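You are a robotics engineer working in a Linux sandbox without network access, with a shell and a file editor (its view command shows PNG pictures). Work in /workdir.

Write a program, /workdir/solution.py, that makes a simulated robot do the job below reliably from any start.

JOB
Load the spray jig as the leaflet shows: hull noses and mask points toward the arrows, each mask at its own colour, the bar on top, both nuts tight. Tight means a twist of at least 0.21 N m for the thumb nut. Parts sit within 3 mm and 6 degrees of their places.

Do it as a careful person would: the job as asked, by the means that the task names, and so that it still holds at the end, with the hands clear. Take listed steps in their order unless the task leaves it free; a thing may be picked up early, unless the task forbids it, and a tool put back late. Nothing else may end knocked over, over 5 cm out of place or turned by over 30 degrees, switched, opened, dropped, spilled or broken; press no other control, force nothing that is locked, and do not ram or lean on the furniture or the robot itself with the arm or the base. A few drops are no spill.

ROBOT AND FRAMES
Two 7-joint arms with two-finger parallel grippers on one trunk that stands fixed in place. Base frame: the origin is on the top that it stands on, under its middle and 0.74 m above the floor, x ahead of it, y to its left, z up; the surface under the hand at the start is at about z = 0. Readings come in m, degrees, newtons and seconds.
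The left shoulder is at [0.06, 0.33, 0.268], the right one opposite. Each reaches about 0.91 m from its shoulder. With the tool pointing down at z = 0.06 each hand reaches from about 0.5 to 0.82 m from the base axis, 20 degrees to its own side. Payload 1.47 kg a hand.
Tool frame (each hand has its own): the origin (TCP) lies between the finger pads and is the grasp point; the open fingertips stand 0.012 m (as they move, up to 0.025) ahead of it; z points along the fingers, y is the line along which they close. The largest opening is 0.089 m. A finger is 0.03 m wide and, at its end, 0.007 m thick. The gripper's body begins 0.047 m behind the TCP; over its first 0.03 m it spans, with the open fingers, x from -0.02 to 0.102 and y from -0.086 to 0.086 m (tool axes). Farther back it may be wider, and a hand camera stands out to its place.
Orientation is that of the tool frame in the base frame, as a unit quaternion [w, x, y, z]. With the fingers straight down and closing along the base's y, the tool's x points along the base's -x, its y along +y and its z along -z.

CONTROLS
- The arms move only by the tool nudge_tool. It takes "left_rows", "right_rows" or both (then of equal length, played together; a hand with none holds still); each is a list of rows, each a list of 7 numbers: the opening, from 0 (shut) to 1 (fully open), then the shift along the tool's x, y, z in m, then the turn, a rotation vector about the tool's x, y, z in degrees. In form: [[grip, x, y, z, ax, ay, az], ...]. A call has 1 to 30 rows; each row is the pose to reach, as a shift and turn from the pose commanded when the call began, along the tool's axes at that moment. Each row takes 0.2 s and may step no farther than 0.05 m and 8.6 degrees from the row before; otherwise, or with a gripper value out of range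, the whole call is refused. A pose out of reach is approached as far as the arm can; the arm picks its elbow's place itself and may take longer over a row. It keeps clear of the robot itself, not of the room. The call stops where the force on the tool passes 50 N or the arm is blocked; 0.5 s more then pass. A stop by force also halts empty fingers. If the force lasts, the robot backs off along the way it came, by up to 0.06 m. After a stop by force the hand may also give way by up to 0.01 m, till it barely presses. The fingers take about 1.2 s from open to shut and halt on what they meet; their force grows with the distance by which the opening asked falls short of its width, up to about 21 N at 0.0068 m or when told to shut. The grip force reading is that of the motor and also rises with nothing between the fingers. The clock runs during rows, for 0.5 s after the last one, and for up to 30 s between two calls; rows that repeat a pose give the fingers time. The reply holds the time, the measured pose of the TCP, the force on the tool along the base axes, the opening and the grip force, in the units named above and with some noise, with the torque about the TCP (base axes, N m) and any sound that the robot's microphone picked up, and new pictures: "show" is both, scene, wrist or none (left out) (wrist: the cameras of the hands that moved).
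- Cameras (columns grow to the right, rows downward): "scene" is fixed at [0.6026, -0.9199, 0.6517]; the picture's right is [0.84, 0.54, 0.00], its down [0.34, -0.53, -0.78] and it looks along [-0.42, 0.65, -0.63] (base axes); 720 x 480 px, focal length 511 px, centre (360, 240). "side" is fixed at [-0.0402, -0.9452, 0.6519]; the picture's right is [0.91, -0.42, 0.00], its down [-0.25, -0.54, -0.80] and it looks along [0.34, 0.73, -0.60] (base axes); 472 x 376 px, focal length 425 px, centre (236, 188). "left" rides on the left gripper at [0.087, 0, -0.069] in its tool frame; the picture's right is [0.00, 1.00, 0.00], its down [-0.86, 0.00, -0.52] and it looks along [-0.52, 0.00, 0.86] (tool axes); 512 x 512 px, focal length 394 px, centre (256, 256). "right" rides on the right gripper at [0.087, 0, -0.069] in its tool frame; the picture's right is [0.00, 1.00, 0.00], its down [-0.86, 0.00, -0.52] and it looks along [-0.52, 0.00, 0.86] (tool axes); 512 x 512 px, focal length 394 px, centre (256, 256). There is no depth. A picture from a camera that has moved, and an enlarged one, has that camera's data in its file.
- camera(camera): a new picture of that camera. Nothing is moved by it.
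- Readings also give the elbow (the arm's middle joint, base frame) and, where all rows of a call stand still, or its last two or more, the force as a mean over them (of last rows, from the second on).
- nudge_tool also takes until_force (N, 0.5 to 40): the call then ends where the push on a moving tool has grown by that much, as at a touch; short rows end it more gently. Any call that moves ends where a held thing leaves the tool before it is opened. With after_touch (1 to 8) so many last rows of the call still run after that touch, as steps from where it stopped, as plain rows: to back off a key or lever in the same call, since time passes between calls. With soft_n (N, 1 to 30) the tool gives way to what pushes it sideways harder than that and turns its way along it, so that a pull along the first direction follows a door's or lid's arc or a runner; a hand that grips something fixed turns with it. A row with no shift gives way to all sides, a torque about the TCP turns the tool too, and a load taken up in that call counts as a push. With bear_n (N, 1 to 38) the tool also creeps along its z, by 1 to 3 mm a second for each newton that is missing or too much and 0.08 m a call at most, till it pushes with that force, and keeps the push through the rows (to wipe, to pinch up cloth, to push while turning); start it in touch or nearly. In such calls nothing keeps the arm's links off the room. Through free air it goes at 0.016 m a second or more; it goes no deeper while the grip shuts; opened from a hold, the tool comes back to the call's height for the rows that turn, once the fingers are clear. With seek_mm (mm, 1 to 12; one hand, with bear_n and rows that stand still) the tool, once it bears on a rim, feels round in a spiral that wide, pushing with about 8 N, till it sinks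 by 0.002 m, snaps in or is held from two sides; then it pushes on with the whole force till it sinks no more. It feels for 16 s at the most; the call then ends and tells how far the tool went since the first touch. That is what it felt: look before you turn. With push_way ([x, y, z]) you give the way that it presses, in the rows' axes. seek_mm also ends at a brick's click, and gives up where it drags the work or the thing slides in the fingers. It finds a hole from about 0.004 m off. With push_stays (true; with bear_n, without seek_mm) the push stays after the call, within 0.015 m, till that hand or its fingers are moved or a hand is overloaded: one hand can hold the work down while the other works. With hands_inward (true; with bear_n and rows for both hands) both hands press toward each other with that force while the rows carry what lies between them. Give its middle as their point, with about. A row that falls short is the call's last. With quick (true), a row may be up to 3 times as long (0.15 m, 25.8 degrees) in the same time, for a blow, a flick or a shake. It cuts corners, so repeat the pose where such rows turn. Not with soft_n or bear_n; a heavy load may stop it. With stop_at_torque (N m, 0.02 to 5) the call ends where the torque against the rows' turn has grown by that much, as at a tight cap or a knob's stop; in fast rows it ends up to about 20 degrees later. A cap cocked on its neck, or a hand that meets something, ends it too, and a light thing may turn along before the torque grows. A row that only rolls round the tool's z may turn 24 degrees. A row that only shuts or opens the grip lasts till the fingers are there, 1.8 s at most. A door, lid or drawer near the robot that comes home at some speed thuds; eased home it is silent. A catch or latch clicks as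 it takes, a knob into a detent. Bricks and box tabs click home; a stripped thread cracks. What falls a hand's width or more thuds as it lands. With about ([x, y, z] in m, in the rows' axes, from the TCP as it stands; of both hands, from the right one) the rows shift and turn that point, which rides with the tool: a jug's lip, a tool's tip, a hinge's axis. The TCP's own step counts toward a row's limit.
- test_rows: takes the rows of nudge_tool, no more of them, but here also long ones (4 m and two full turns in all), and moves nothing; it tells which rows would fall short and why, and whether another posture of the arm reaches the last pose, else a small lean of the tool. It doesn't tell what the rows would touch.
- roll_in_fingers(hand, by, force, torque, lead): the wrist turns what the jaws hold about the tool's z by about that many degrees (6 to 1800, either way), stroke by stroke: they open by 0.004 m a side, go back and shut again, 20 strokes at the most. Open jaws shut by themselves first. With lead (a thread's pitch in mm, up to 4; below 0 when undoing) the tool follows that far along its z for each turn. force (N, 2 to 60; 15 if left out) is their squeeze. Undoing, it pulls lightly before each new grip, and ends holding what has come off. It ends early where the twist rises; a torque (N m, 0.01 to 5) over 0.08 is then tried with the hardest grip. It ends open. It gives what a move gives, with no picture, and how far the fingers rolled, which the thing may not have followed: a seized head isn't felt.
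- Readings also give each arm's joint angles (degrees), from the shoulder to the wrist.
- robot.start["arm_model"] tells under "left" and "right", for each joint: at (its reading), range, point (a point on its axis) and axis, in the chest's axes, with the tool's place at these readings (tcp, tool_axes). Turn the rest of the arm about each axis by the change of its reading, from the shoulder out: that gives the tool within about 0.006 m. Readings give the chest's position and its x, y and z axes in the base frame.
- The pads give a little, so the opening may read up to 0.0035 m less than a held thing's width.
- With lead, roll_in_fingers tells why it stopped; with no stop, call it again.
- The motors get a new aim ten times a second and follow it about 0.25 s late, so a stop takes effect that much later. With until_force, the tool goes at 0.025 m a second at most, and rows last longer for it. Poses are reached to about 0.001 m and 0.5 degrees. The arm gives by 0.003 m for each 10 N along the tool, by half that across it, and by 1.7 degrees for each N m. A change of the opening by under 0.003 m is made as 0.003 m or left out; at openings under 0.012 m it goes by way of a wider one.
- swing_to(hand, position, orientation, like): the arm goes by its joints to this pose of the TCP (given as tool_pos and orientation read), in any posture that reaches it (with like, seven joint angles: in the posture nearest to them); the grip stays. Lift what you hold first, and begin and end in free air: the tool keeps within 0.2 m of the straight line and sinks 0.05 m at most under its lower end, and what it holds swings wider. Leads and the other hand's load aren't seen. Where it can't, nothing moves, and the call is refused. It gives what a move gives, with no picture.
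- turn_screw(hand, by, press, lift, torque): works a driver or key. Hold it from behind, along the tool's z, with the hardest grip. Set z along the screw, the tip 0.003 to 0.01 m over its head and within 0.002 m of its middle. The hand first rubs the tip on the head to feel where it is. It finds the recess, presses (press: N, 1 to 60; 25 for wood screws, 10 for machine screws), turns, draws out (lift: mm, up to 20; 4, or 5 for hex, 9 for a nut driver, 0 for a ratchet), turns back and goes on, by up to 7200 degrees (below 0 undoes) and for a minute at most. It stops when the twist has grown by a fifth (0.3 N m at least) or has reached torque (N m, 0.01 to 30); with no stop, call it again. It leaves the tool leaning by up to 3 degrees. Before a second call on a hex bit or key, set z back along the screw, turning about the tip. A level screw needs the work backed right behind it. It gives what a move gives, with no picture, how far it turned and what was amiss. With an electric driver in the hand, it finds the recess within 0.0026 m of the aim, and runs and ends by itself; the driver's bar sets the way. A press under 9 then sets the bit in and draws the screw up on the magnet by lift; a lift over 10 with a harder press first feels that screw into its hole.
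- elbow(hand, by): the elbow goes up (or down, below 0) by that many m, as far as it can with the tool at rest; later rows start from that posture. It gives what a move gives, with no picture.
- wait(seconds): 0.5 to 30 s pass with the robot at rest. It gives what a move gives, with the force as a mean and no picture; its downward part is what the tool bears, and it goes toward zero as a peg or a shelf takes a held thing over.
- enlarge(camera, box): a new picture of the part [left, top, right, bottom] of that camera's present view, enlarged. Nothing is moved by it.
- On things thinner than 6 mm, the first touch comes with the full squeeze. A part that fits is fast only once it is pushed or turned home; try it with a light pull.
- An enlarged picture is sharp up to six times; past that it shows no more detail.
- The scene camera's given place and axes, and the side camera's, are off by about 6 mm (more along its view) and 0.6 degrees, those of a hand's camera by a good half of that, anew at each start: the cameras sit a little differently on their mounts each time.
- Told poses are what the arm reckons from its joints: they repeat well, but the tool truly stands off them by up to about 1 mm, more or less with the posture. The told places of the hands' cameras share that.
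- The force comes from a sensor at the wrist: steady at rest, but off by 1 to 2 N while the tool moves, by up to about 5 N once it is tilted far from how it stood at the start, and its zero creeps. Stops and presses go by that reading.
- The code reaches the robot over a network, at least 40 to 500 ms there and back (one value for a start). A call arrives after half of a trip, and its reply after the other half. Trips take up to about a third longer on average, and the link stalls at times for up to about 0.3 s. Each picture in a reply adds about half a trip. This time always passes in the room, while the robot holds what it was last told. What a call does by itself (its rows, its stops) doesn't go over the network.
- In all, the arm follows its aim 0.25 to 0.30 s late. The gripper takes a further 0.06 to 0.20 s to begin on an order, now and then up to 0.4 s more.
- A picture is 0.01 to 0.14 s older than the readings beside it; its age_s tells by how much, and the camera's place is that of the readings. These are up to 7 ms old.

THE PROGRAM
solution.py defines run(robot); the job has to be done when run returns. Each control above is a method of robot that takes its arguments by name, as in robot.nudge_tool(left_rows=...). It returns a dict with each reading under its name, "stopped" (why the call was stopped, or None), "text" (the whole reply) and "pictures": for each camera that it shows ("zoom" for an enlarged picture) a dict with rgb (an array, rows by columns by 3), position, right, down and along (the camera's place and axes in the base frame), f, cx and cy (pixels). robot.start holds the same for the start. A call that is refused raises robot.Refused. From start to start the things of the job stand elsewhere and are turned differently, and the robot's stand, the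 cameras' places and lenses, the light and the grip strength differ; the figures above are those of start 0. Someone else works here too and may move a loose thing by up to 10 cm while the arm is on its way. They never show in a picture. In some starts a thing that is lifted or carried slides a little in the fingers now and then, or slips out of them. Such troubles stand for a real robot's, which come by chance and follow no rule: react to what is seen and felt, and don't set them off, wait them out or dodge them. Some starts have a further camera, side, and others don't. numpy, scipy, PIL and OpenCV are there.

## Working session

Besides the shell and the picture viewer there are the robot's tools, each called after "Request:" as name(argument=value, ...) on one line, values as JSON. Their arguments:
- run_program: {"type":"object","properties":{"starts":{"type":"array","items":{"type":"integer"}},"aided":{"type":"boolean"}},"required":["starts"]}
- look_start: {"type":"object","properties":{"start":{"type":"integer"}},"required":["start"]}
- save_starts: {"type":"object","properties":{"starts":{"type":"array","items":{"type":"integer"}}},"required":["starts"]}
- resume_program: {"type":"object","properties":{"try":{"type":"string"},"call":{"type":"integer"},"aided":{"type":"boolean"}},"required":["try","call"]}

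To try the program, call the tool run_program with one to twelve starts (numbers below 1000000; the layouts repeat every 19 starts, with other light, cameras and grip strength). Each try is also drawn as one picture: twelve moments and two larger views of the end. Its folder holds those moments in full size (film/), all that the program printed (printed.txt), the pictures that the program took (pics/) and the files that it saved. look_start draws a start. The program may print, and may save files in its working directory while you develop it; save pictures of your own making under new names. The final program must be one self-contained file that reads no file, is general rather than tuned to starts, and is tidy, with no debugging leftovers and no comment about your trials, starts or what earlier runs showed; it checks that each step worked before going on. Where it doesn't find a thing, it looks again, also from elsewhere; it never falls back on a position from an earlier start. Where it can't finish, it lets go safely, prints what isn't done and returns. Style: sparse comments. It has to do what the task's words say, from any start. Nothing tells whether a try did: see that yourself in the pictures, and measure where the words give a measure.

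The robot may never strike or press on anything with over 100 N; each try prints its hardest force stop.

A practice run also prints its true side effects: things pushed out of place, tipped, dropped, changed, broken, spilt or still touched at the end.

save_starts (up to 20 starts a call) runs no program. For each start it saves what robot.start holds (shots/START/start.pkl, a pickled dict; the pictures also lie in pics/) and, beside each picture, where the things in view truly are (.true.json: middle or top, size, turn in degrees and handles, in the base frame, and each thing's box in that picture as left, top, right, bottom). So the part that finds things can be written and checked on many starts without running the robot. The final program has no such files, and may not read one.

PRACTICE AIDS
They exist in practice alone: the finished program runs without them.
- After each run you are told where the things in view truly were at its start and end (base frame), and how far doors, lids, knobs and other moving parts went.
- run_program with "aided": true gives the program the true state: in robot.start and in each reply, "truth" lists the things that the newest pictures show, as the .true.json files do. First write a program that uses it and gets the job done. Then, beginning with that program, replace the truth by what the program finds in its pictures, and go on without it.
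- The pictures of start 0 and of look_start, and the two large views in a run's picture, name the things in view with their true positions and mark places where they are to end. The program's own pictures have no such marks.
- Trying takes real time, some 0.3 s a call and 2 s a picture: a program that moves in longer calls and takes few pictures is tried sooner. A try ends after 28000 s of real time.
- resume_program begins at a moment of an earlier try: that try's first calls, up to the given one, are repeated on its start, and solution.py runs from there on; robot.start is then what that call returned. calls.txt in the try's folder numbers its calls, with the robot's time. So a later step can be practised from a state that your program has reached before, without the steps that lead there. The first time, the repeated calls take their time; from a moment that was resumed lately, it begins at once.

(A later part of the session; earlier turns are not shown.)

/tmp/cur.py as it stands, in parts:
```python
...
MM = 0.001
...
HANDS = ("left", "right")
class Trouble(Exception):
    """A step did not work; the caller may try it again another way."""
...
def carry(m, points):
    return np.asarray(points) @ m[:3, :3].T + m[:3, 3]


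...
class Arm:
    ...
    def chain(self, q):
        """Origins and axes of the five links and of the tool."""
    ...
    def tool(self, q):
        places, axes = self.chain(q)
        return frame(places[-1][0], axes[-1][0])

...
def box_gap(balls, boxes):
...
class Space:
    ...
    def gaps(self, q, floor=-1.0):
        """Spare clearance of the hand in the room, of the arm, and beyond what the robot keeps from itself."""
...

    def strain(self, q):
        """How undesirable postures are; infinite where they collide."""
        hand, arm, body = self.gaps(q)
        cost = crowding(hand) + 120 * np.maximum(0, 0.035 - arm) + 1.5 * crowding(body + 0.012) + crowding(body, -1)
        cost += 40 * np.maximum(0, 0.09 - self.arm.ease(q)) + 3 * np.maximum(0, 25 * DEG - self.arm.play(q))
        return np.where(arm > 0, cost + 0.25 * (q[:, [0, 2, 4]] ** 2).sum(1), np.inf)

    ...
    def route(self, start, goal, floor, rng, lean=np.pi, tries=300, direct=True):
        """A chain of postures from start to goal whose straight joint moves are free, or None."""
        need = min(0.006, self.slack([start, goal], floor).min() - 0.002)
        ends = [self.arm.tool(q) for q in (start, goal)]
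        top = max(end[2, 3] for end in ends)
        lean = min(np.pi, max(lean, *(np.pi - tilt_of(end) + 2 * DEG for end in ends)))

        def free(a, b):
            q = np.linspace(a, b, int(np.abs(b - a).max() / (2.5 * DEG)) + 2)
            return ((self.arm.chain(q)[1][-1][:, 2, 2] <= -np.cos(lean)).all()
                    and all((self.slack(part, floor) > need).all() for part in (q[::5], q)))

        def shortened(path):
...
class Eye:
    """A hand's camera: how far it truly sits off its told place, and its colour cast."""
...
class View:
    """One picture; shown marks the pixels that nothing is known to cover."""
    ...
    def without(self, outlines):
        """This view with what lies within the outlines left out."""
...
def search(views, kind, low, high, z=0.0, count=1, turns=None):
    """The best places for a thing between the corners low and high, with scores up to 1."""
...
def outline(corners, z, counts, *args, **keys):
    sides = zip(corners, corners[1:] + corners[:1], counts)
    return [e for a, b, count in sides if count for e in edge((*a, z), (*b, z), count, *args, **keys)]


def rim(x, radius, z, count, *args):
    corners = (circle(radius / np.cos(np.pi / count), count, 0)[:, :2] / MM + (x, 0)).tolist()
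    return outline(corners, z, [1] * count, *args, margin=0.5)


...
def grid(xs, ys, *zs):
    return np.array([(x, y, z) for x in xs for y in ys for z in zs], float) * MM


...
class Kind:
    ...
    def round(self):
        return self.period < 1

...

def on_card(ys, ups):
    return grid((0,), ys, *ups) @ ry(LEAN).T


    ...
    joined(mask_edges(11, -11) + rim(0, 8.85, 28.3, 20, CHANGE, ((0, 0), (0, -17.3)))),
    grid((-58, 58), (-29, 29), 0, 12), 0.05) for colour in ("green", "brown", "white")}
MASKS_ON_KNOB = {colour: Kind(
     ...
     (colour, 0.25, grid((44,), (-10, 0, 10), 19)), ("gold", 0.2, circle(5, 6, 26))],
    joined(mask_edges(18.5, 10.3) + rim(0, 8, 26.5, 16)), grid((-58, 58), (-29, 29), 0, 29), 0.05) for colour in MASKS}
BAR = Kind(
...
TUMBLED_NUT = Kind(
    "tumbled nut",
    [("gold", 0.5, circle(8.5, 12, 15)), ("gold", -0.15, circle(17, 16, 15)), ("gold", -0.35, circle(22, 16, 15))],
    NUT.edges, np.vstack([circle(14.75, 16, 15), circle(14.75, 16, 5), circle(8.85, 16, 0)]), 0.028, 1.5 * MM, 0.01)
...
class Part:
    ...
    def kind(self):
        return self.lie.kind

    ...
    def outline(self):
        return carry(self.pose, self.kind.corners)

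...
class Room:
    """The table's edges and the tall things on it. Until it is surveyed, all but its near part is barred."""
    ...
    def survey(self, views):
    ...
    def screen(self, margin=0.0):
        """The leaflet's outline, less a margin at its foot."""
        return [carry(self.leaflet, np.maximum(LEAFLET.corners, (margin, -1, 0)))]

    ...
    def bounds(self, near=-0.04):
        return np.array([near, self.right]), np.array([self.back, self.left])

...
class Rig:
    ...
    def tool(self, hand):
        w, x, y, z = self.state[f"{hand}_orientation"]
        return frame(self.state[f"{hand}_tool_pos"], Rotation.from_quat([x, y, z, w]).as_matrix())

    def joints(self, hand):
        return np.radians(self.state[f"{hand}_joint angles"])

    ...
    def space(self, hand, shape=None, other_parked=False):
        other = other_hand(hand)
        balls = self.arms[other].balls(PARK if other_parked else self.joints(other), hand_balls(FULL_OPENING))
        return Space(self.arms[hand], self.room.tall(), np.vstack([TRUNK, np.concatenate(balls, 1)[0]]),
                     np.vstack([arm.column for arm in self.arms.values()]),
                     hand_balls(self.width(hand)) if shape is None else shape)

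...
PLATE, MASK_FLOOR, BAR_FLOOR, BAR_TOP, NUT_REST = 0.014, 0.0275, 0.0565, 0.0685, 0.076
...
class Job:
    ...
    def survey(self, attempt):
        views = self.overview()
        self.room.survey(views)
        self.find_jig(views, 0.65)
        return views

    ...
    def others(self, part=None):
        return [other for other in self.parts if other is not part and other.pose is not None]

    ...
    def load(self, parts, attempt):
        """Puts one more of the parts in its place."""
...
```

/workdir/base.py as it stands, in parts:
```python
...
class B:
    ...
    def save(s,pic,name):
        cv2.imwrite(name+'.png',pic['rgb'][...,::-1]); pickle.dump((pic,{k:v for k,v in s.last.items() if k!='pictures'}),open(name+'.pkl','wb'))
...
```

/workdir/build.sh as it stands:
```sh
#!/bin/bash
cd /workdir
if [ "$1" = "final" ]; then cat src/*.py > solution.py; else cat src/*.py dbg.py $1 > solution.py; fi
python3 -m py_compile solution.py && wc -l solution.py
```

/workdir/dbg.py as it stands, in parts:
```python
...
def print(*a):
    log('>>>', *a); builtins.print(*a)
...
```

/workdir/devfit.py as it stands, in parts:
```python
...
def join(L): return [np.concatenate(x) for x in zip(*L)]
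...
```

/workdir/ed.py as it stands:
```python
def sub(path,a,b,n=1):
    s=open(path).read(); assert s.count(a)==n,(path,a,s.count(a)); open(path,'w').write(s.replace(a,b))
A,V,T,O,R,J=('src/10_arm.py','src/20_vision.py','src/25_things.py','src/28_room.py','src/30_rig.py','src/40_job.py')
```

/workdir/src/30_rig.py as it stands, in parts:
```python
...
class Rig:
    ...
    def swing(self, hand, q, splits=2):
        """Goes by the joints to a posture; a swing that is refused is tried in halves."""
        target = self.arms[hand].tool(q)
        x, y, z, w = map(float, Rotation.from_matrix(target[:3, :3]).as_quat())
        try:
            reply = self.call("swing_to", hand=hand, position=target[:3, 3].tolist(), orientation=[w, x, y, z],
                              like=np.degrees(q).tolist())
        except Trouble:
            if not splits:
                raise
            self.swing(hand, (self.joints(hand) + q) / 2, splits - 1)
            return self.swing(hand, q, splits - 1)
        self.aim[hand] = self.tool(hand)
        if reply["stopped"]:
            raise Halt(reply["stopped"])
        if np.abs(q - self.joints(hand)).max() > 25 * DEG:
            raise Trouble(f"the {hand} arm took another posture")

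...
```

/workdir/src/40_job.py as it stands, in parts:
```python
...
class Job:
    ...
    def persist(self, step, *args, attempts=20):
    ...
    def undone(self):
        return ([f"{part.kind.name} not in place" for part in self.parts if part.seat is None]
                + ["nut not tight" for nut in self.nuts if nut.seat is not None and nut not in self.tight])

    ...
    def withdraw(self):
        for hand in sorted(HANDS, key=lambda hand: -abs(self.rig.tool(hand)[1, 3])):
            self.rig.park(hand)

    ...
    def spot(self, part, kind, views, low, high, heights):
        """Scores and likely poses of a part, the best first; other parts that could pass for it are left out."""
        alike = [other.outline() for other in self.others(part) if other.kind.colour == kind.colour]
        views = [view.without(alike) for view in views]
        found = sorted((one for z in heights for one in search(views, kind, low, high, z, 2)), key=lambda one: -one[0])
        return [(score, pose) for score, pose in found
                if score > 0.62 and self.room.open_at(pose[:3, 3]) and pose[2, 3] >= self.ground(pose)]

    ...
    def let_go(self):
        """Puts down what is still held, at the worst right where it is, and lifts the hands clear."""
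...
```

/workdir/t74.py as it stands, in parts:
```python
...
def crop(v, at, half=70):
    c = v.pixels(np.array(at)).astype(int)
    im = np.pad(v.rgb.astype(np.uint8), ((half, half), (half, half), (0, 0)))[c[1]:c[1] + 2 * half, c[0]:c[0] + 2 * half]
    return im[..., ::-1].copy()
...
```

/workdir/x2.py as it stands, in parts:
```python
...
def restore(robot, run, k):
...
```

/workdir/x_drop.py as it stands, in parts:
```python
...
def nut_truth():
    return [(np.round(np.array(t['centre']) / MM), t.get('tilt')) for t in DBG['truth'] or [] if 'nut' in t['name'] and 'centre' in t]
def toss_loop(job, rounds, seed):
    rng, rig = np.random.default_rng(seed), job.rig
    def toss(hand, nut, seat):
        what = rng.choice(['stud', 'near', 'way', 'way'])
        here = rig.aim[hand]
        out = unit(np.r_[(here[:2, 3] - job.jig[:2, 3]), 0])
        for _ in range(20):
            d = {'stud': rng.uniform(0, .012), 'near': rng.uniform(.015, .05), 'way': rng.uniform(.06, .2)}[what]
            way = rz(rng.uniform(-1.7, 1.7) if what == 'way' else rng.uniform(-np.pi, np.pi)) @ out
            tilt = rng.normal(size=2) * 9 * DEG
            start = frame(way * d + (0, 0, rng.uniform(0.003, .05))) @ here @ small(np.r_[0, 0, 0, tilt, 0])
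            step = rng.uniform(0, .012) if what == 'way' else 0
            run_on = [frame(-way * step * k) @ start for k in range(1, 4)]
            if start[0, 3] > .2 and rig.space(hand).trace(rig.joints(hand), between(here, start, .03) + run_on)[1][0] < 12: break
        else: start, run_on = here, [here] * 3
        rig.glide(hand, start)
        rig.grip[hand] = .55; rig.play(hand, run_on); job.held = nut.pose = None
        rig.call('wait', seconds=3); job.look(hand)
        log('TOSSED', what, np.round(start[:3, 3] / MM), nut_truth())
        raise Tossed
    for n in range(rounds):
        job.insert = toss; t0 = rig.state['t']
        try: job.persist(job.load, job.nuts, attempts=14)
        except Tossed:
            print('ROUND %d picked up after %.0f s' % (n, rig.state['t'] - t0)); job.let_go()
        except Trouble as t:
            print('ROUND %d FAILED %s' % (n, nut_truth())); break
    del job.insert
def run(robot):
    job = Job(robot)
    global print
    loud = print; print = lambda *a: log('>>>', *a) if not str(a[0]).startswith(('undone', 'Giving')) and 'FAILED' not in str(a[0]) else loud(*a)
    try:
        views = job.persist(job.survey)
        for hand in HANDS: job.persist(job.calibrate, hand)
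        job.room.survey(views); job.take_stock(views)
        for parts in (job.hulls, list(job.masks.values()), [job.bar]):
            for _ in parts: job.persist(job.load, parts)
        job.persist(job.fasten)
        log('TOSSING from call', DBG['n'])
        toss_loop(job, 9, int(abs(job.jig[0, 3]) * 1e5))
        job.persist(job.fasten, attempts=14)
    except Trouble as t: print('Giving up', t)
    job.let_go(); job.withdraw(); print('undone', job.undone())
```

```bash
cd /workdir; export OMP_NUM_THREADS=1 OPENBLAS_NUM_THREADS=1; cat > t79.py <<'E'
import pickle,glob
from PIL import Image, ImageDraw
exec(open('/tmp/cur.py').read())
np.set_printoptions(precision=0,suppress=True,linewidth=200)
cases={209:(42,-766,15),210:(439,-645,15),214:(324,-787,8),211:(151,273,29),212:(210,161,29),216:(265,297,29)}
tiles=[]
for s,p in cases.items():
    F=sorted(glob.glob(f'runs/077_start{s}/v*.pkl'),key=lambda f:int(f.split('/v')[-1][:-4]))
    D=[pickle.load(open(f,'rb')) for f in F[:4]]; L=[pickle.load(open(f,'rb')) for f in F[-16:]]
    eyes={h:Eye() for h in HANDS}
    for d in L: eyes[d['hand']].error,eyes[d['hand']].cast=d['error'],d['cast']
    V=lambda d:View(eyes[d['hand']],d['pic'],d['state'][d['hand']+'_tool_pos'],d['state'][d['hand']+'_width'])
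    room=Room(); room.survey([V(d) for d in D]); print(s,'back %.0f left %.0f right %.0f'%(room.back/MM,room.left/MM,room.right/MM),p)
    best=None
    for d in L:
        c=d['pic']; r=np.array(p)*MM-np.array(c['position']); z=r@c['along']; u,v=c['cx']+c['f']*(r@c['right'])/z,c['cy']+c['f']*(r@c['down'])/z
        k=np.hypot(u-256,v-170)+400*z
        if z>0 and 20<u<492 and 20<v<330 and (best is None or k<best[0]): best=(k,u,v,c)
    if best is None: tiles.append(Image.new('RGB',(420,420))); continue
    _,u,v,c=best; h=140 if p[1]<-500 else 60
    im=Image.fromarray(c['rgb']).crop((int(u-h),int(v-h),int(u+h),int(v+h))).resize((420,420),Image.BICUBIC); dr=ImageDraw.Draw(im); dr.text((4,4),str(s),fill='red'); r=22 if h>100 else 50; dr.ellipse((210-r,210-r,210+r,210+r),outline='red'); tiles.append(im)
W=Image.new('RGB',(1260,840))
for i,t in enumerate(tiles): W.paste(t,(420*(i%3),420*(i//3)))
W.save('v/lost77.png')
E
python3 t79.py
```

```text
209 back 738 left 486 right -724 (42, -766, 15)
210 back 736 left 686 right -522 (439, -645, 15)
214 back 738 left 486 right -722 (324, -787, 8)
211 back 738 left 786 right -424 (151, 273, 29)
212 back 688 left 738 right -474 (210, 161, 29)
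216 back 738 left 790 right -424 (265, 297, 29)
```

View /workdir/v/lost77.png

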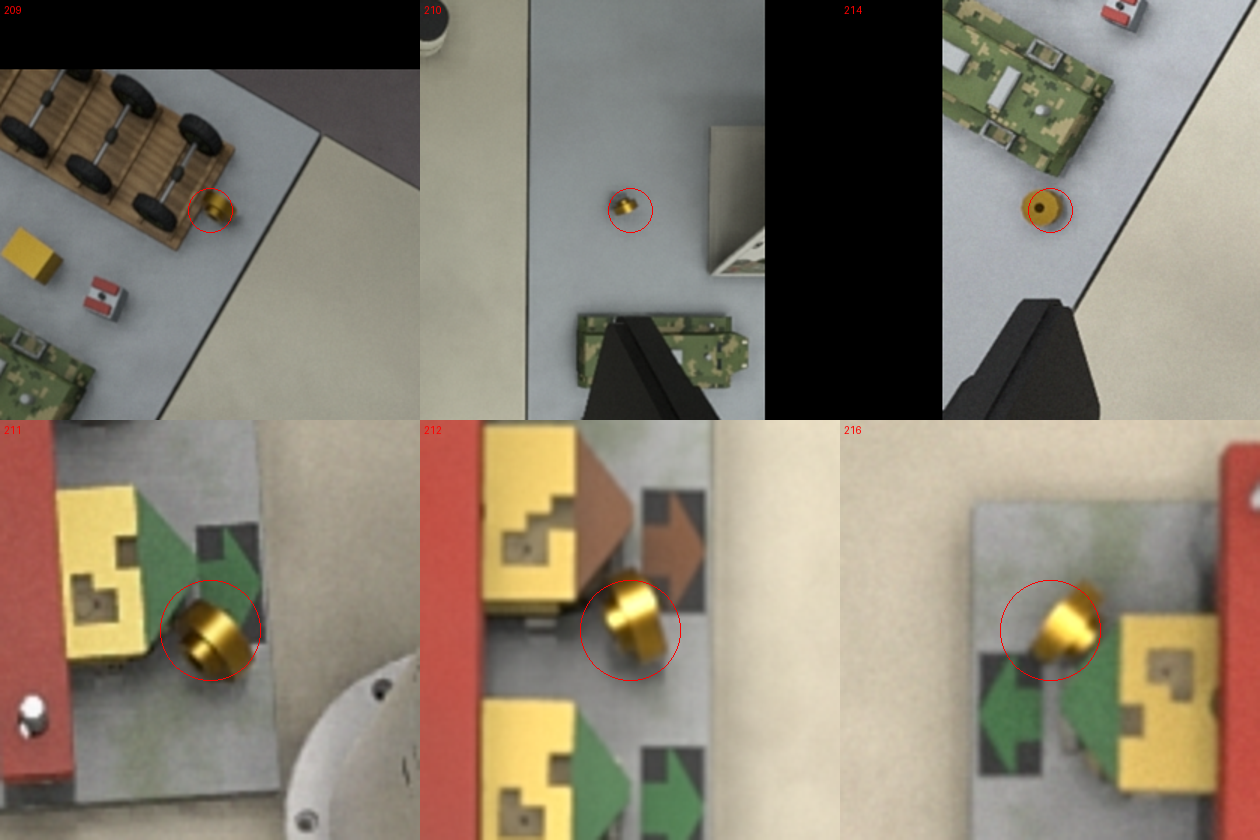

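```bash
cd /workdir; sed -n '1,175p' src/20_vision.py
```

```text
# ---------------------------------------------------------------- pictures

MOUNT = frame((0.0866, 0, -0.0692), ry(-31.1 * DEG) @ rz(90 * DEG))
ANY = (-9, 9)

# Ranges of log red/green, log blue/green and log brightness, each relative to the table top.
COLOURS = {
    "sand": ((0.01, 0.145), (-0.30, -0.075), (-1.1, 9)),
    "gold": ((-0.02, 0.38), (-9, -0.28), ANY),
    "red": ((0.42, 9), ANY, ANY),
    "green": ((-9, -0.15), ANY, ANY),
    "brown": ((0.14, 0.42), (-0.42, 0.05), ANY),
    "white": ((-0.1, 0.06), (-0.12, 0.2), (-0.55, 9)),
    "steel": ((-0.16, -0.027), (-0.03, 0.3), (-0.7, 9)),
    "paper": ((-0.06, 0.03), (0.028, 0.16), (-0.55, 9)),
    "dark": (ANY, ANY, (-9, -0.8)),
}


def blurred(image, sigma):
    return cv2.GaussianBlur(image, (0, 0), sigma)


def sample(image, pixels):
    at = (pixels.reshape(len(pixels), -1, 2) - 0.5).astype(np.float32)
    return cv2.remap(image, at[..., 0], at[..., 1], cv2.INTER_LINEAR).reshape(pixels.shape[:-1] + image.shape[2:])


class Eye:
    """A hand's camera: how far it truly sits off its told place, and its colour cast."""

    def __init__(self):
        self.error = np.eye(4)
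        self.cast = None


class View:
    """One picture; shown marks the pixels that nothing is known to cover."""

    def __init__(self, eye, picture, tcp, opening):
        axes = Rotation.from_matrix(np.array([picture["right"], picture["down"], picture["along"]]).T).as_matrix()
        self.eye, self.tool = eye, frame(tcp, axes @ MOUNT[:3, :3].T)
        self.told = self.tool @ MOUNT
        self.rgb = picture["rgb"].astype(np.float32)
        self.f, self.centre = picture["f"], np.array([picture["cx"], picture["cy"]])
        log = np.log(self.rgb + 6)
        self.tones = np.dstack([log[..., 0] - log[..., 1], log[..., 2] - log[..., 1], log.mean(2)])
        self.tones[..., 2] -= np.percentile(self.tones[..., 2], 72)
        self.shown = np.pad(np.ones(np.subtract(log.shape[:2], 6), np.float32), 3)
        self.hide_fingers(opening)
        if eye.cast is None:
            self.learn_cast()

    @property
    def camera(self):
        return self.told @ self.eye.error

    def pixels(self, points):
        local = carry(inv(self.camera), points)
        return np.clip(local[..., :2] / np.maximum(local[..., 2:], MM) * self.f + self.centre, -3e4, 3e4)

    def scale(self, point):
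        """Pixels to the metre at a point."""
        return self.f / max(0.05, carry(inv(self.camera), point)[2])

    def without(self, outlines):
        """This view with what lies within the outlines left out."""
        view = copy(self)
        view.shown = self.shown.copy()
        for points in outlines:
            corners = cv2.convexHull(self.pixels(points).astype(np.int32))
            cv2.fillConvexPoly(view.shown, corners, 0)
            cv2.polylines(view.shown, [corners], True, 0, 6)
        return view

    def hide_fingers(self, opening):
        near = np.zeros(self.shown.shape, np.uint8)
        for *at, radius in hand_balls(opening)[FINGERS]:
            at = carry(self.tool, at)
            cv2.circle(near, self.pixels(at).astype(int).tolist(), int((radius + 0.009) * self.scale(at)), 1, -1)
        red, blue, light = blurred(self.tones, 1.5).transpose(2, 0, 1)
        dark = near & (light < -0.75) & (np.abs(red) < 0.17) & (blue > -0.27)
        dark = cv2.morphologyEx(dark, cv2.MORPH_OPEN, np.ones((5, 5), np.uint8))
        _, labels = cv2.connectedComponents(dark)
        fingers = np.isin(labels, np.r_[labels[-1], labels[:, 0], labels[:, -1]]) & (dark > 0)
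        self.shown[cv2.dilate(fingers.astype(np.uint8), np.ones((9, 9), np.uint8)) > 0] = 0

    def learn_cast(self):
        """Takes the camera's colour cast from the table top below it."""
        y = self.camera[1, 3]
        pixels = self.pixels(floor_grid(np.linspace(0.15, 0.5, 40), np.linspace(y - 0.14, y + 0.14, 40), 0.0))
        tones = sample(blurred(self.tones, 1.5), pixels)[sample(self.shown, pixels) > 0.9][::3, :2]
        alike = np.linalg.norm(tones[:, None] - tones, axis=2) < 0.025
        self.eye.cast = np.median(tones[alike[alike.sum(1).argmax()]], axis=0)

    def likeness(self, colour, sigma):
        """For each pixel, from -1 where it is not of that colour to 1 where it is."""
        if colour == "rough":
            grain = np.abs(blurred(self.tones[..., 2], 0.5) - blurred(self.tones[..., 2], 2.5))
            return np.clip(blurred(grain, sigma) / 0.05, 0, 1)
        tones = blurred(self.tones, sigma) - np.r_[self.eye.cast, 0]
        low, high = np.array(COLOURS[colour]).T
        inside = np.minimum(tones - low, high - tones) / (0.02, 0.025, 0.15)
        return np.clip(inside.min(2), -1, 1).astype(np.float32)


def floor_grid(xs, ys, z):
    return np.stack([*np.meshgrid(xs, ys, indexing="ij"), np.full((len(xs), len(ys)), z)], -1)


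def mosaic(views, images, points):
    """Values at points, mostly from the view that looks straightest at them, and how well they are seen."""
    total, weights, seen = 0, 1e-20, 0
    for view, image in zip(views, images):
        pixels = view.pixels(points)
        shown = sample(view.shown, pixels)
        weight = shown * (1 + (((pixels - view.centre) / view.f) ** 2).sum(-1)) ** -16
        total, weights, seen = total + weight * sample(image, pixels), weights + weight, np.maximum(seen, shown)
    return (total / weights).astype(np.float32), seen


def table_edge(views, axis, run, band):
    """The first dark seam across the table along run, or the end of what is in sight."""
    points = floor_grid(run, band, 0.0) if axis == 0 else floor_grid(band, run, 0.0).swapaxes(0, 1)
    light, seen = mosaic(views, [view.tones[..., 2] for view in views], points)
    depth = np.minimum(light[:-12], light[12:]) - light[6:-6]
    seen = (seen[:-12] > 0.9) & (seen[12:] > 0.9)
    end = run[0]
    for at, dips, usable in zip(run[6:], depth, seen):
        if usable.sum() > 6:
            end = at
            if np.mean(dips[usable] > 0.12) > 0.5:
                break
    return end


def search(views, kind, low, high, z=0.0, count=1, turns=None):
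    """The best places for a thing between the corners low and high, with scores up to 1."""
    cell = kind.cell
    radius = max(np.hypot(*points[:, :2].T).max() for _, _, points in kind.spots)
    pad = int(radius / cell) + 2
    xs, ys = (np.arange(a - pad * cell, b + pad * cell, cell) for a, b in zip(low, high))
    middle = np.r_[xs.mean(), ys.mean(), z]
    images, maps, probes = {}, {}, []
    for colour, weight, points in kind.spots:
        if colour not in images:
            images[colour] = [v.likeness(colour, max(0.8, 0.5 * cell * v.scale(middle))) for v in views]
        for x, y, height in points:
            if (colour, height) not in maps:
                maps[colour, height] = np.multiply(*mosaic(views, images[colour], floor_grid(xs, ys, z + height)))
            probes.append((maps[colour, height], complex(x, y) / cell, weight / len(points)))
    first, last = turns or (0, kind.period)
    best = np.full((len(xs) - 2 * pad, len(ys) - 2 * pad), -1, np.float32)
    yaws = np.zeros_like(best)
    for yaw in np.arange(first, last, 1.5 * cell / radius):
        score = np.zeros_like(best)
        for image, at, weight in probes:
            at *= np.exp(1j * yaw)
            i, j = pad + round(at.real), pad + round(at.imag)
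            cv2.scaleAdd(image[i:i + score.shape[0], j:j + score.shape[1]], weight, score, score)
        yaws[score > best] = yaw
        best = np.maximum(best, score)
    found = []
    for _ in range(count):
        i, j = np.unravel_index(blurred(best, 0.7).argmax(), best.shape)
        found.append((float(best[i, j]), flat(xs[i + pad], ys[j + pad], yaws[i, j], z)))
        cv2.circle(best, (int(j), int(i)), int(kind.spacing / cell), -1, -1)
    return found


@dataclass
class Fit:
    """A measured pose, the share of its edges that were seen there, and its covariance in its own axes."""
    pose: np.ndarray
```

```bash
cd /workdir; export OMP_NUM_THREADS=1 OPENBLAS_NUM_THREADS=1; cat src/*.py > /tmp/cur.py; cat > t80.py <<'E'
import pickle,glob,time
exec(open('/tmp/cur.py').read())
np.set_printoptions(precision=0,suppress=True,linewidth=200)
class P:
    start=pickle.load(open('shots/0/start.pkl','rb')); Refused=Exception
def lost(run,n=14):
    F=sorted(glob.glob(f'runs/{run}/v*.pkl'),key=lambda f:int(f.split('/v')[-1][:-4]))
    D=[pickle.load(open(f,'rb')) for f in F[:4]]; L=[pickle.load(open(f,'rb')) for f in F[-n:]]
    job=Job(P)
    for d in L: job.eyes[d['hand']].error,job.eyes[d['hand']].cast=d['error'],d['cast']
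    V=lambda d:View(job.eyes[d['hand']],d['pic'],d['state'][d['hand']+'_tool_pos'],d['state'][d['hand']+'_width'])
    job.room.survey([V(d) for d in D]); job.jig=L[-1]['jig']
    for p,(nm,pose,grip,seat) in zip(job.parts,L[-1]['parts']): p.pose,p.grip,p.seat=pose,grip,seat
    nut=next(x for x in job.nuts if x.seat is None); nut.pose=None
    return job,nut,[V(d) for d in L]
cases={211:(151,273,29),212:(210,161,29),216:(265,297,29),213:(-999,0,0),209:(42,-766,15),210:(439,-645,15),214:(324,-787,8)}
if __name__=='__main__':
  for s,p in cases.items():
    job,nut,views=lost(f'077_start{s}'); views=[v.without(job.room.screen(.02)) for v in views]
    full=[o.outline() for o in job.others(nut) if o.kind.colour=='gold']
    tight=[carry(o.pose,np.minimum(o.kind.corners,(.038,1,1))) for o in job.others(nut) if o.kind.colour=='gold']
    print(s,p)
    for name,out in (('full',full),('tight',tight)):
        W=[v.without(out) for v in views]
        r=sorted((one for z in (0,PLATE) for one in search(W,TUMBLED_NUT,*job.room.bounds(),z,3)),key=lambda o:-o[0])[:4]
        print('   ',name,' '.join('%.2f%s%s'%(sc,pl[:3,3]/MM,'*' if np.hypot(*(pl[:2,3]/MM-p[:2]))<15 else '') for sc,pl in r))
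E
python3 t80.py
```

```text
211 (151, 273, 29)
    full 0.50[152. 272.  14.]* 0.36[142. 272.   0.]* 0.29[167. 179.  14.] 0.29[265. 278.  14.]
    tight 0.78[149. 272.  14.]* 0.67[148. 271.   0.]* 0.30[184. 233.   0.] 0.29[194.  89.   0.]
212 (210, 161, 29)
    full 0.47[212. 159.  14.]* 0.43[206. 161.   0.]* 0.28[313.  60.   0.] 0.28[319. 243.  14.]
    tight 0.73[209. 161.  14.]* 0.66[211. 161.   0.]* 0.28[238. 239.   0.] 0.28[236.  63.  14.]
216 (265, 297, 29)
    full 0.50[269. 296.   0.]* 0.47[268. 299.  14.]* 0.30[362. 110.   0.] 0.29[652. -13.   0.]
    tight 0.80[265. 298.  14.]* 0.72[266. 299.   0.]* 0.30[362. 110.   0.] 0.29[652. -13.   0.]
213 (-999, 0, 0)
    full 0.28[362. 250.   0.] 0.28[268. 163.   0.] 0.28[370. 112.  14.] 0.28[266.  68.  14.]
    tight 0.28[287. 289.   0.] 0.28[362. 250.   0.] 0.28[284. 293.  14.] 0.28[370. 112.  14.]
209 (42, -766, 15)
    full 0.31[364. -48.   0.] 0.29[ 364. -190.    0.] 0.28[ 268. -229.    0.] 0.28[ 368. -232.   14.]
    tight 0.31[364. -48.   0.] 0.30[679.  90.   0.] 0.29[ 364. -190.    0.] 0.28[286. -97.  14.]
210 (439, -645, 15)
    full 0.28[370. 103.  14.] 0.28[269.  63.   0.] 0.28[268. -33.  14.] 0.28[268.  57.  14.]
    tight 0.28[290. -23.   0.] 0.28[290.  97.   0.] 0.28[287. 103.  14.] 0.28[287. 193.  14.]
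214 (324, -787, 8)
    full 0.30[364. -49.   0.] 0.30[ 668. -356.   14.] 0.29[ 670. -356.    0.] 0.28[ 266. -188.   14.]
    tight 0.30[364. -49.   0.] 0.30[ 668. -356.   14.] 0.29[ 670. -356.    0.] 0.28[ 289. -190.    0.]
```

```bash
cd /workdir; export OMP_NUM_THREADS=1 OPENBLAS_NUM_THREADS=1; cat > e14.py <<'E'
from ed import *
sub(T,'''    grid((-58, 58), (-29, 29), 0, 12), 0.05) for colour in ("green", "brown", "white")}''','''    mask_corners(12), 0.05) for colour in ("green", "brown", "white")}''')
sub(T,'''rim(0, 8, 26.5, 16)), grid((-58, 58), (-29, 29), 0, 29), 0.05) for''','''rim(0, 8, 26.5, 16)), mask_corners(29), 0.05) for''')
sub(T,'''def on_card(ys, ups):''','''def mask_corners(z):
    return np.vstack([grid((-58, 38), (-29, 29), 0, z), grid((58,), (0,), 0, z)])


def on_card(ys, ups):''')
sub(A,'''    def strain(self, q):''','''    def berth(self, q):
        """How far the TCP keeps from the walls wherever it is high up, where a swing strays most."""
        tcp = self.arm.chain(q)[0][-1]
        return box_gap(np.pad(tcp, ((0, 0), (0, 1)))[:, None], self.boxes)[tcp[:, 2] > 0.46].min(initial=np.inf)

    def strain(self, q):''')
sub(A,'''        ends = [self.arm.tool(q) for q in (start, goal)]
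''','''        berth = min(0.11, self.berth([start, goal]) - 0.005)
        ends = [self.arm.tool(q) for q in (start, goal)]
''')
sub(A,'''<= -np.cos(lean)).all()
''','''<= -np.cos(lean)).all() and self.berth(q) > berth
''')
sub(R,'''        """Goes by the joints to a posture; a swing that is refused is tried in halves."""''','''        """Goes by the joints to a posture; a swing that is refused is tried in halves, if there is ample room."""''')
sub(R,'''            if not splits:
''','''            if not splits or self.space(hand).gaps(np.linspace(self.joints(hand), q, 9))[0].min() < 0.07:
''')
E
python3 e14.py; cat src/*.py > /tmp/cur.py; sed -i "s/(('full',full),('tight',tight))/(('full',full),)/" t80.py; python3 t80.py; for s in 211 212 216; do tac runs/077_start$s/log.txt | grep -m1 -B2 TOSSED | cut -c1-100; python3 - <<E
import pickle,glob
n=int([l for l in open('runs/077_start$s/log.txt').read().rsplit('TOSSED',1)[1].split('\n') if l.startswith('#')][0].split()[0][1:])
ref=open('runs/077_start$s/log.txt').read().rsplit('TOSSED',1)[0].count('REFUSED')
k=[i+1 for i,f in enumerate(sorted(glob.glob('runs/077_start$s/v*.pkl'))) if pickle.load(open(f,'rb'))['n']==n]
print($s,'call',n-ref,'k',k)
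E
done
```

```text
211 (151, 273, 29)
    full 0.69[149. 272.  14.]* 0.56[148. 271.   0.]* 0.29[271. 181.   0.] 0.29[266. 241.   0.]
212 (210, 161, 29)
    full 0.64[209. 161.  14.]* 0.59[209. 161.   0.]* 0.28[313.  60.   0.] 0.28[319. 108.  14.]
216 (265, 297, 29)
    full 0.70[266. 298.  14.]* 0.65[266. 298.   0.]* 0.30[362. 110.   0.] 0.29[652. -13.   0.]
213 (-999, 0, 0)
    full 0.28[362. 250.   0.] 0.28[370. 112.  14.] 0.28[370. 158.  14.] 0.28[368. 248.  14.]
209 (42, -766, 15)
    full 0.31[364. -48.   0.] 0.30[679.  90.   0.] 0.29[ 364. -190.    0.] 0.28[ 368. -232.   14.]
210 (439, -645, 15)
    full 0.29[364. 153.   0.] 0.28[364. 189.   0.] 0.28[364.  63.   0.] 0.28[370. 103.  14.]
214 (324, -787, 8)
    full 0.30[364. -49.   0.] 0.30[ 668. -356.   14.] 0.29[ 670. -356.    0.] 0.28[ 370. -143.   14.]
#659 t=1149 load  {'attempt': 0}
>>> ROUND 2 picked up after 259 s
TOSSED stud [204. 306. 182.] [(array([231.,  13.,  76.]), 0), (array([151., 273.,  29.]), 90)]
211 call 570 k [96]
#712 t=1554 load  {'attempt': 0}
>>> ROUND 7 picked up after 54 s
TOSSED stud [269. 275. 165.] [(array([267., -18.,  76.]), 0), (array([210., 161.,  29.]), 90)]
212 call 710 k [138]
#510 t=1178 load  {'attempt': 0}
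>>> ROUND 2 picked up after 259 s
TOSSED near [287. 294. 152.] [(array([317.,  32.,  76.]), 0), (array([265., 297.,  29.]), 90)]
216 call 510 k [115]
```

```bash
cd /workdir; python3 - <<'E'
from ed import *
sub(J,'''        return [(score, pose) for score, pose in found
                if score > 0.62 and self''','''        needed = 0.5 if kind is TUMBLED_NUT else 0.62
        return [(score, pose) for score, pose in found
                if score > needed and self''')
E
cat > x1.py <<'E'
def run(robot):
    job = restore(robot, RUN, K)
    job.tight = [n for n in job.nuts if n.seat is not None]
    try: job.persist(job.load, job.nuts, attempts=12)
    except Trouble as t: print(t)
    job.let_go(); job.withdraw(); print(job.undone())
E
(cat x_resume.py x1.py; echo "RUN,K='077_start216',115") > x2.py; ./build.sh x2.py
```

```text
2234 solution.py
```

Request:
resume_program(try="077_start216", call=510, aided=true)

```text
start 216: the program ran to its end; ended at 1390 s after 98 calls; force stops 0; side effects: none; picture: runs/078_start216/film.png
truly, at the start (base frame, m): spray jig middle [0.312, 0.18, 0.041], turned -90.0 degrees; plain sand casting middle [0.294, 0.403, 0.011], turned -100.0 degrees; green spray mask middle [0.168, -0.206, 0.015], turned -59.0 degrees; plain sand casting middle [0.234, 0.516, 0.011], turned -153.0 degrees; brown spray mask middle [0.354, -0.053, 0.015], turned -98.0 degrees; plain sand casting middle [0.28, 0.644, 0.011], turned 71.0 degrees; white spray mask middle [0.178, -0.07, 0.015], turned 122.0 degrees; clamp bar middle [0.425, 0.173, 0.006], turned -90.0 degrees; thumb nut middle [0.402, 0.438, 0.008], turned 27.0 degrees; thumb nut middle [0.502, -0.104, 0.008], turned -64.0 degrees; spray jig leaflet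 middle [0.581, 0.198, 0.133], turned -95.0 degrees; green paint jar middle [0.656, -0.14, 0.036], turned -102.0 degrees
truly, at the end (base frame, m): spray jig middle [0.311, 0.18, 0.041], turned -90.0 degrees; plain sand casting middle [0.321, 0.181, 0.025], turned -90.0 degrees; green spray mask middle [0.317, 0.27, 0.042], turned -90.0 degrees; plain sand casting middle [0.32, 0.27, 0.025], turned -90.0 degrees; brown spray mask middle [0.316, 0.181, 0.042], turned -90.0 degrees; plain sand casting middle [0.321, 0.09, 0.025], turned -90.0 degrees; white spray mask middle [0.317, 0.09, 0.042], turned -90.0 degrees; clamp bar middle [0.317, 0.18, 0.063], turned -90.0 degrees; thumb nut middle [0.317, 0.032, 0.076], turned -78.0 degrees; thumb nut middle [0.316, 0.328, 0.084], turned -45.0 degrees
load: the nut had to be laid anew
['nut not tight']
```

```bash
cd /workdir; cp final_v3.py solution.py; cut -c1-150 runs/078_start216/log.txt | head -50
```

```text
#0 t=1178 load  {'attempt': 0}
#0 t=1178 find  
#41 t=1263 inspect tumbled nut 
      v015 see_loose tumbled nut 0.71/464 moved [ 4.2 -5.3 13.1] [-83.6 -39.5  39.5] err [ 7.1 -0.5 19.1] [-69.5 -69.   69. ]
#45 t=1283 turn_over tumbled nut 
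#45 t=1283 plan tumbled nut 
#45 t=1283 pluck tumbled nut 
   #51 feel -> -0.1 mm (0.0s)
#53 t=1310 convey right tumbled nut 
#55 t=1315 put_down right tumbled nut 
   #58 t=1324 nudge_tool: stopped in row 28 (right hand): touch
   #58 feel -> 4.6 mm (0.0s)
>>> load: the nut had to be laid anew
#60 t=1327 load  {'attempt': 1}
#60 t=1327 inspect tumbled nut 
      v016 see_loose nut 1.00/8 moved [  0.    3.8 -17.4] [64.  -0.1  0. ] err [-0.1 -0.1  0. ] [  0.  -0. 134.]
#65 t=1337 plan nut 
   #65 plan -> left 5.3 grip [ 0.   0.  27.1] yaw 60 goal 2 (1.5s)
#65 t=1337 take nut 
      v017 see_loose nut 0.99/8 moved [-0.  -0.1  0. ] [ 0.  0. -0.] err [ 0. -0.  0.] [  0.   0. 134.]
   #72 feel -> -0.1 mm (0.0s)
      v019 see_held nut 0.98/1 moved [-0.1 -0.  -0.1] [ 0.8 -0.4 -0. ] err [-0.1 -1.   0. ] [  0.7   0.5 134.1]
#80 t=1361 convey left nut 
#81 t=1364 insert left nut 
      v020 see_held nut 0.98/1 moved [-0.1 -0.2 -0.1] [-0.3  0.1  0. ] err [ 0.1  0.2 -0.1] [  0.1  -0.4 134.2]
      v020 see_jig jig 0.77/1 moved [ 0.6  0.8 -0.4] [ 0.   0.  -0.1] err [ 0.8  0.7 -0.1] [ 0.   0.  -0.2]
      v020 see_stud jig 0.88/15 moved [-0.7 -0.7 -0. ] [0. 0. 0.] err [ 0.2 -0.  -0.1] [ 0.   0.  -0.2]
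      v021 see_held nut 0.95/1 moved [-0.1 -0.1 -0.1] [-0.1  0.1 -0. ] err [ 0.1  0.2 -0.1] [ -0.    0.1 134.2]
   #91 t=1378 nudge_tool: stopped in row 8 (left hand): touch
   #91 feel -> 9.0 mm (0.0s)
   #93 t=1380 nudge_tool: stopped in row 4 (left hand): touch
   #93 feel -> 10.0 mm (0.0s)
   #95 t=1384 nudge_tool: the left tool went since the first touch: [-0.0018, -0.0005, -0.0052] | stopped in row 3 (left hand): it sank and bears agai
   #95 seek -> 5.4 mm (0.0s)
      v021 check_seat nut 0.00/0 moved [0. 0. 0.] [0. 0. 0.] err [-0.9  0.9 -0.1] [  0.    0.  134.8]
>>> ['nut not tight']
```

```bash
cd /workdir; (cat x_resume.py x1.py; echo "RUN,K='077_start212',138") > x2.py; ./build.sh x2.py
```

```text
2234 solution.py
```

Request:
resume_program(try="077_start212", call=710, aided=true)

```text
start 212: the program ran to its end; ended at 1689 s after 72 calls; force stops 1, the hardest at 50 N; side effects: none; picture: runs/079_start212/film.png
truly, at the start (base frame, m): spray jig middle [0.262, 0.13, 0.041], turned -90.0 degrees; plain sand casting middle [0.261, 0.406, 0.011], turned -144.0 degrees; green spray mask middle [0.406, -0.322, 0.015], turned 51.0 degrees; plain sand casting middle [0.112, 0.479, 0.011], turned 28.0 degrees; brown spray mask middle [0.196, -0.11, 0.015], turned -82.0 degrees; plain sand casting middle [0.396, 0.508, 0.011], turned -14.0 degrees; white spray mask middle [0.308, -0.2, 0.015], turned 91.0 degrees; clamp bar middle [0.391, 0.13, 0.006], turned -90.0 degrees; thumb nut middle [0.385, 0.417, 0.008], turned 173.0 degrees; thumb nut middle [0.413, -0.083, 0.008], turned -18.0 degrees; spray jig leaflet middle [0.524, 0.189, 0.133], turned -88.0 degrees; green paint jar middle [0.606, -0.19, 0.036], turned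 -102.0 degrees; brown paint jar middle [0.618, -0.265, 0.036], turned -88.0 degrees; white paint jar middle [0.606, -0.34, 0.036], turned -74.0 degrees
truly, at the end (base frame, m): spray jig middle [0.262, 0.13, 0.041], turned -90.0 degrees; plain sand casting middle [0.27, 0.13, 0.025], turned -90.0 degrees; green spray mask middle [0.268, 0.221, 0.042], turned -90.0 degrees; plain sand casting middle [0.271, 0.221, 0.025], turned -90.0 degrees; brown spray mask middle [0.267, 0.13, 0.042], turned -90.0 degrees; plain sand casting middle [0.271, 0.04, 0.025], turned -90.0 degrees; white spray mask middle [0.267, 0.04, 0.042], turned -90.0 degrees; clamp bar middle [0.267, 0.131, 0.063], turned -90.0 degrees; thumb nut middle [0.267, -0.018, 0.076], turned 68.0 degrees; thumb nut middle [0.267, 0.278, 0.084], turned -61.0 degrees
load: the nut had to be laid anew
['nut not tight']
```

```bash
cd /workdir; cut -c1-150 runs/079_start212/log.txt | head -36; (cat x_resume.py x1.py; echo "RUN,K='077_start211',96") > x2.py; ./build.sh x2.py
```

```text
#0 t=1549 load  {'attempt': 0}
#0 t=1549 find  
#10 t=1568 plan nut 
#10 t=1568 relay nut 
#10 t=1568 plan nut 
#10 t=1568 pluck nut 
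#10 t=1568 inspect nut 
      v005 see_loose nut 0.99/8 moved [-1.5  0.8  0. ] [ 0. -0.  0.] err [ 0.5 -0.   0. ] [  0.  -0. -30.]
   #21 feel -> -0.0 mm (0.0s)
#23 t=1597 convey right tumbled nut 
#26 t=1604 put_down right tumbled nut 
   #29 t=1613 nudge_tool: stopped in row 28 (right hand): touch
   #29 feel -> 5.8 mm (0.0s)
>>> load: the nut had to be laid anew
#31 t=1616 load  {'attempt': 1}
#31 t=1616 inspect tumbled nut 
      v006 see_loose nut 0.97/8 moved [ 0.7  0.  -0. ] [ 0.2  0.1 -0. ] err [-0.2  0.2  0. ] [  0.   -0.  -29.3]
#37 t=1629 plan nut 
   #37 plan -> right 7.0 grip [ 0.   0.  27.1] yaw -120 goal 0 (2.2s)
#37 t=1629 take nut 
      v007 see_loose nut 0.97/8 moved [-0.  -0.2 -0. ] [-0. -0. -0.] err [-0.3  0.1  0. ] [ -0.    0.  -29.3]
   #52 feel -> -0.2 mm (0.0s)
      v009 see_held nut 0.97/1 moved [-0.1  0.1 -0.1] [-0.5  0.3 -0. ] err [-0.6 -0.4  0.2] [ -0.5   0.5 -29.4]
#57 t=1664 convey right nut 
#58 t=1666 insert right nut 
      v010 see_held nut 0.97/1 moved [ 0.   0.1 -0. ] [-0.   0.1  0. ] err [-0.4 -0.3 -0.4] [  0.1   0.1 -29.7]
      v010 see_jig jig 0.73/1 moved [-0.5  0.   0. ] [0.  0.  0.2] err [-0.6  0.1  0.2] [0.  0.  0.2]
      v010 see_stud jig 0.88/15 moved [-0.3 -1.1 -0. ] [0. 0. 0.] err [-0.9 -0.9  0.2] [0.  0.  0.2]
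      v011 see_held nut 0.95/1 moved [ 0.  0. -0.] [-0.1  0.1  0. ] err [-0.3  0.1 -0.5] [  0.    0.1 -29.7]
   #68 t=1680 nudge_tool: stopped in row 9 (right hand): touch
   #68 feel -> 3.3 mm (0.0s)
      v011 check_seat nut 0.00/0 moved [0. 0. 0.] [0. 0. 0.] err [-0.8 -0.6  0.2] [  0.    0.  -28.8]
>>> ['nut not tight']
2234 solution.py
```

Request:
resume_program(try="077_start211", call=570, aided=true)

```text
start 211: the program ran to its end; ended at 2039 s after 439 calls; force stops 0; side effects: none; picture: runs/080_start211/film.png
truly, at the start (base frame, m): spray jig middle [0.215, 0.16, 0.041], turned -86.0 degrees; plain sand casting middle [0.38, 0.245, 0.011], turned -175.0 degrees; green spray mask middle [0.204, -0.342, 0.015], turned 115.0 degrees; plain sand casting middle [0.377, 0.547, 0.011], turned 98.0 degrees; brown spray mask middle [0.289, -0.081, 0.015], turned -90.0 degrees; plain sand casting middle [0.249, 0.577, 0.011], turned -123.0 degrees; white spray mask middle [0.338, -0.202, 0.015], turned 86.0 degrees; clamp bar middle [0.441, 0.18, 0.006], turned -90.0 degrees; thumb nut middle [0.436, 0.392, 0.008], turned -85.0 degrees; thumb nut middle [0.504, -0.125, 0.008], turned 126.0 degrees; green paint jar middle [0.656, -0.14, 0.036], turned -102.0 degrees; brown paint jar middle [0.668, -0.215, 0.036], turned -88.0 degrees; spray jig leaflet middle [0.588, 0.191, 0.133], turned -93.0 degrees; white paint jar middle [0.656, -0.29, 0.036], turned -74.0 degrees
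truly, at the end (base frame, m): spray jig middle [0.215, 0.16, 0.041], turned -86.0 degrees; plain sand casting middle [0.218, 0.251, 0.025], turned -86.0 degrees; green spray mask middle [0.214, 0.252, 0.042], turned -86.0 degrees; plain sand casting middle [0.231, 0.072, 0.025], turned -86.0 degrees; brown spray mask middle [0.221, 0.161, 0.042], turned -86.0 degrees; plain sand casting middle [0.224, 0.161, 0.025], turned -86.0 degrees; white spray mask middle [0.227, 0.071, 0.042], turned -86.0 degrees; clamp bar middle [0.221, 0.162, 0.063], turned -86.0 degrees; thumb nut middle [0.231, 0.013, 0.076], turned 173.0 degrees
load: the nut isn't in sight
load: the nut isn't in sight
load: the nut isn't in sight
load: the nut isn't in sight
load: the nut isn't in sight
load: the nut isn't in sight
load: the nut isn't in sight
load: the nut isn't in sight
load: the nut isn't in sight
load: the nut isn't in sight
load: the nut isn't in sight
load: the nut isn't in sight
load failed 12 times
['nut not in place']
```

```bash
cd /workdir; cp final_v3.py solution.py; grep -v "REFUSED\|POSTURE" runs/080_start211/log.txt | cut -c1-150 | head -36
```

```text
#0 t=1134 load  {'attempt': 0}
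#0 t=1134 find  
>>> load: the nut isn't in sight
#40 t=1207 load  {'attempt': 1}
#40 t=1207 find  
>>> load: the nut isn't in sight
#76 t=1282 load  {'attempt': 2}
#76 t=1282 find  
>>> load: the nut isn't in sight
#112 t=1355 load  {'attempt': 3}
#112 t=1355 find  
>>> load: the nut isn't in sight
#149 t=1430 load  {'attempt': 4}
#149 t=1430 find  
>>> load: the nut isn't in sight
#185 t=1506 load  {'attempt': 5}
#185 t=1506 find  
>>> load: the nut isn't in sight
#221 t=1581 load  {'attempt': 6}
#221 t=1581 find  
>>> load: the nut isn't in sight
#257 t=1657 load  {'attempt': 7}
#257 t=1657 find  
>>> load: the nut isn't in sight
#293 t=1731 load  {'attempt': 8}
#293 t=1731 find  
>>> load: the nut isn't in sight
#329 t=1806 load  {'attempt': 9}
#329 t=1806 find  
>>> load: the nut isn't in sight
#366 t=1882 load  {'attempt': 10}
#366 t=1882 find  
>>> load: the nut isn't in sight
#402 t=1955 load  {'attempt': 11}
#402 t=1955 find  
>>> load: the nut isn't in sight
```

```bash
cd /workdir; python3 - <<'E'
import pickle,glob
seen=set()
for f in sorted(glob.glob('runs/080_start211/v*.pkl'))[:16]:
    for t in pickle.load(open(f,'rb'))['state'].get('truth') or []:
        if 'nut' in t['name'] and 'centre' in t: seen.add(tuple(round(x,3) for x in t['centre']))
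print(seen)
s=open('x_drop.py').read()
s=s.replace("""            print('ROUND %d FAILED %s' % (n, nut_truth())); break""","""            print('ROUND %d FAILED %s' % (n, nut_truth())); raise Trouble('lost')""")
s=s.replace("""        try: job.persist(job.load, job.nuts, attempts=14)""","""        blind = [0]
        def load(parts, attempt):
            if blind[0] > 1: raise Trouble('skipped')
            try: return job.load(parts, attempt=attempt)
            except Trouble as t:
                blind[0] += "in sight" in str(t); raise
        try: job.persist(load, job.nuts, attempts=16)""")
s=s.replace("['stud', 'near', 'way', 'way']","['stud', 'near', 'near', 'way']").replace("rng.uniform(0.003, .05)","rng.uniform(0.002, .02)").replace("toss_loop(job, 9,","toss_loop(job, 7,")
open('x_drop.py','w').write(s)
E
./build.sh x_drop.py
```

```text
{(0.231, 0.013, 0.076), (-0.013, 0.287, 0.015)}
2224 solution.py
```

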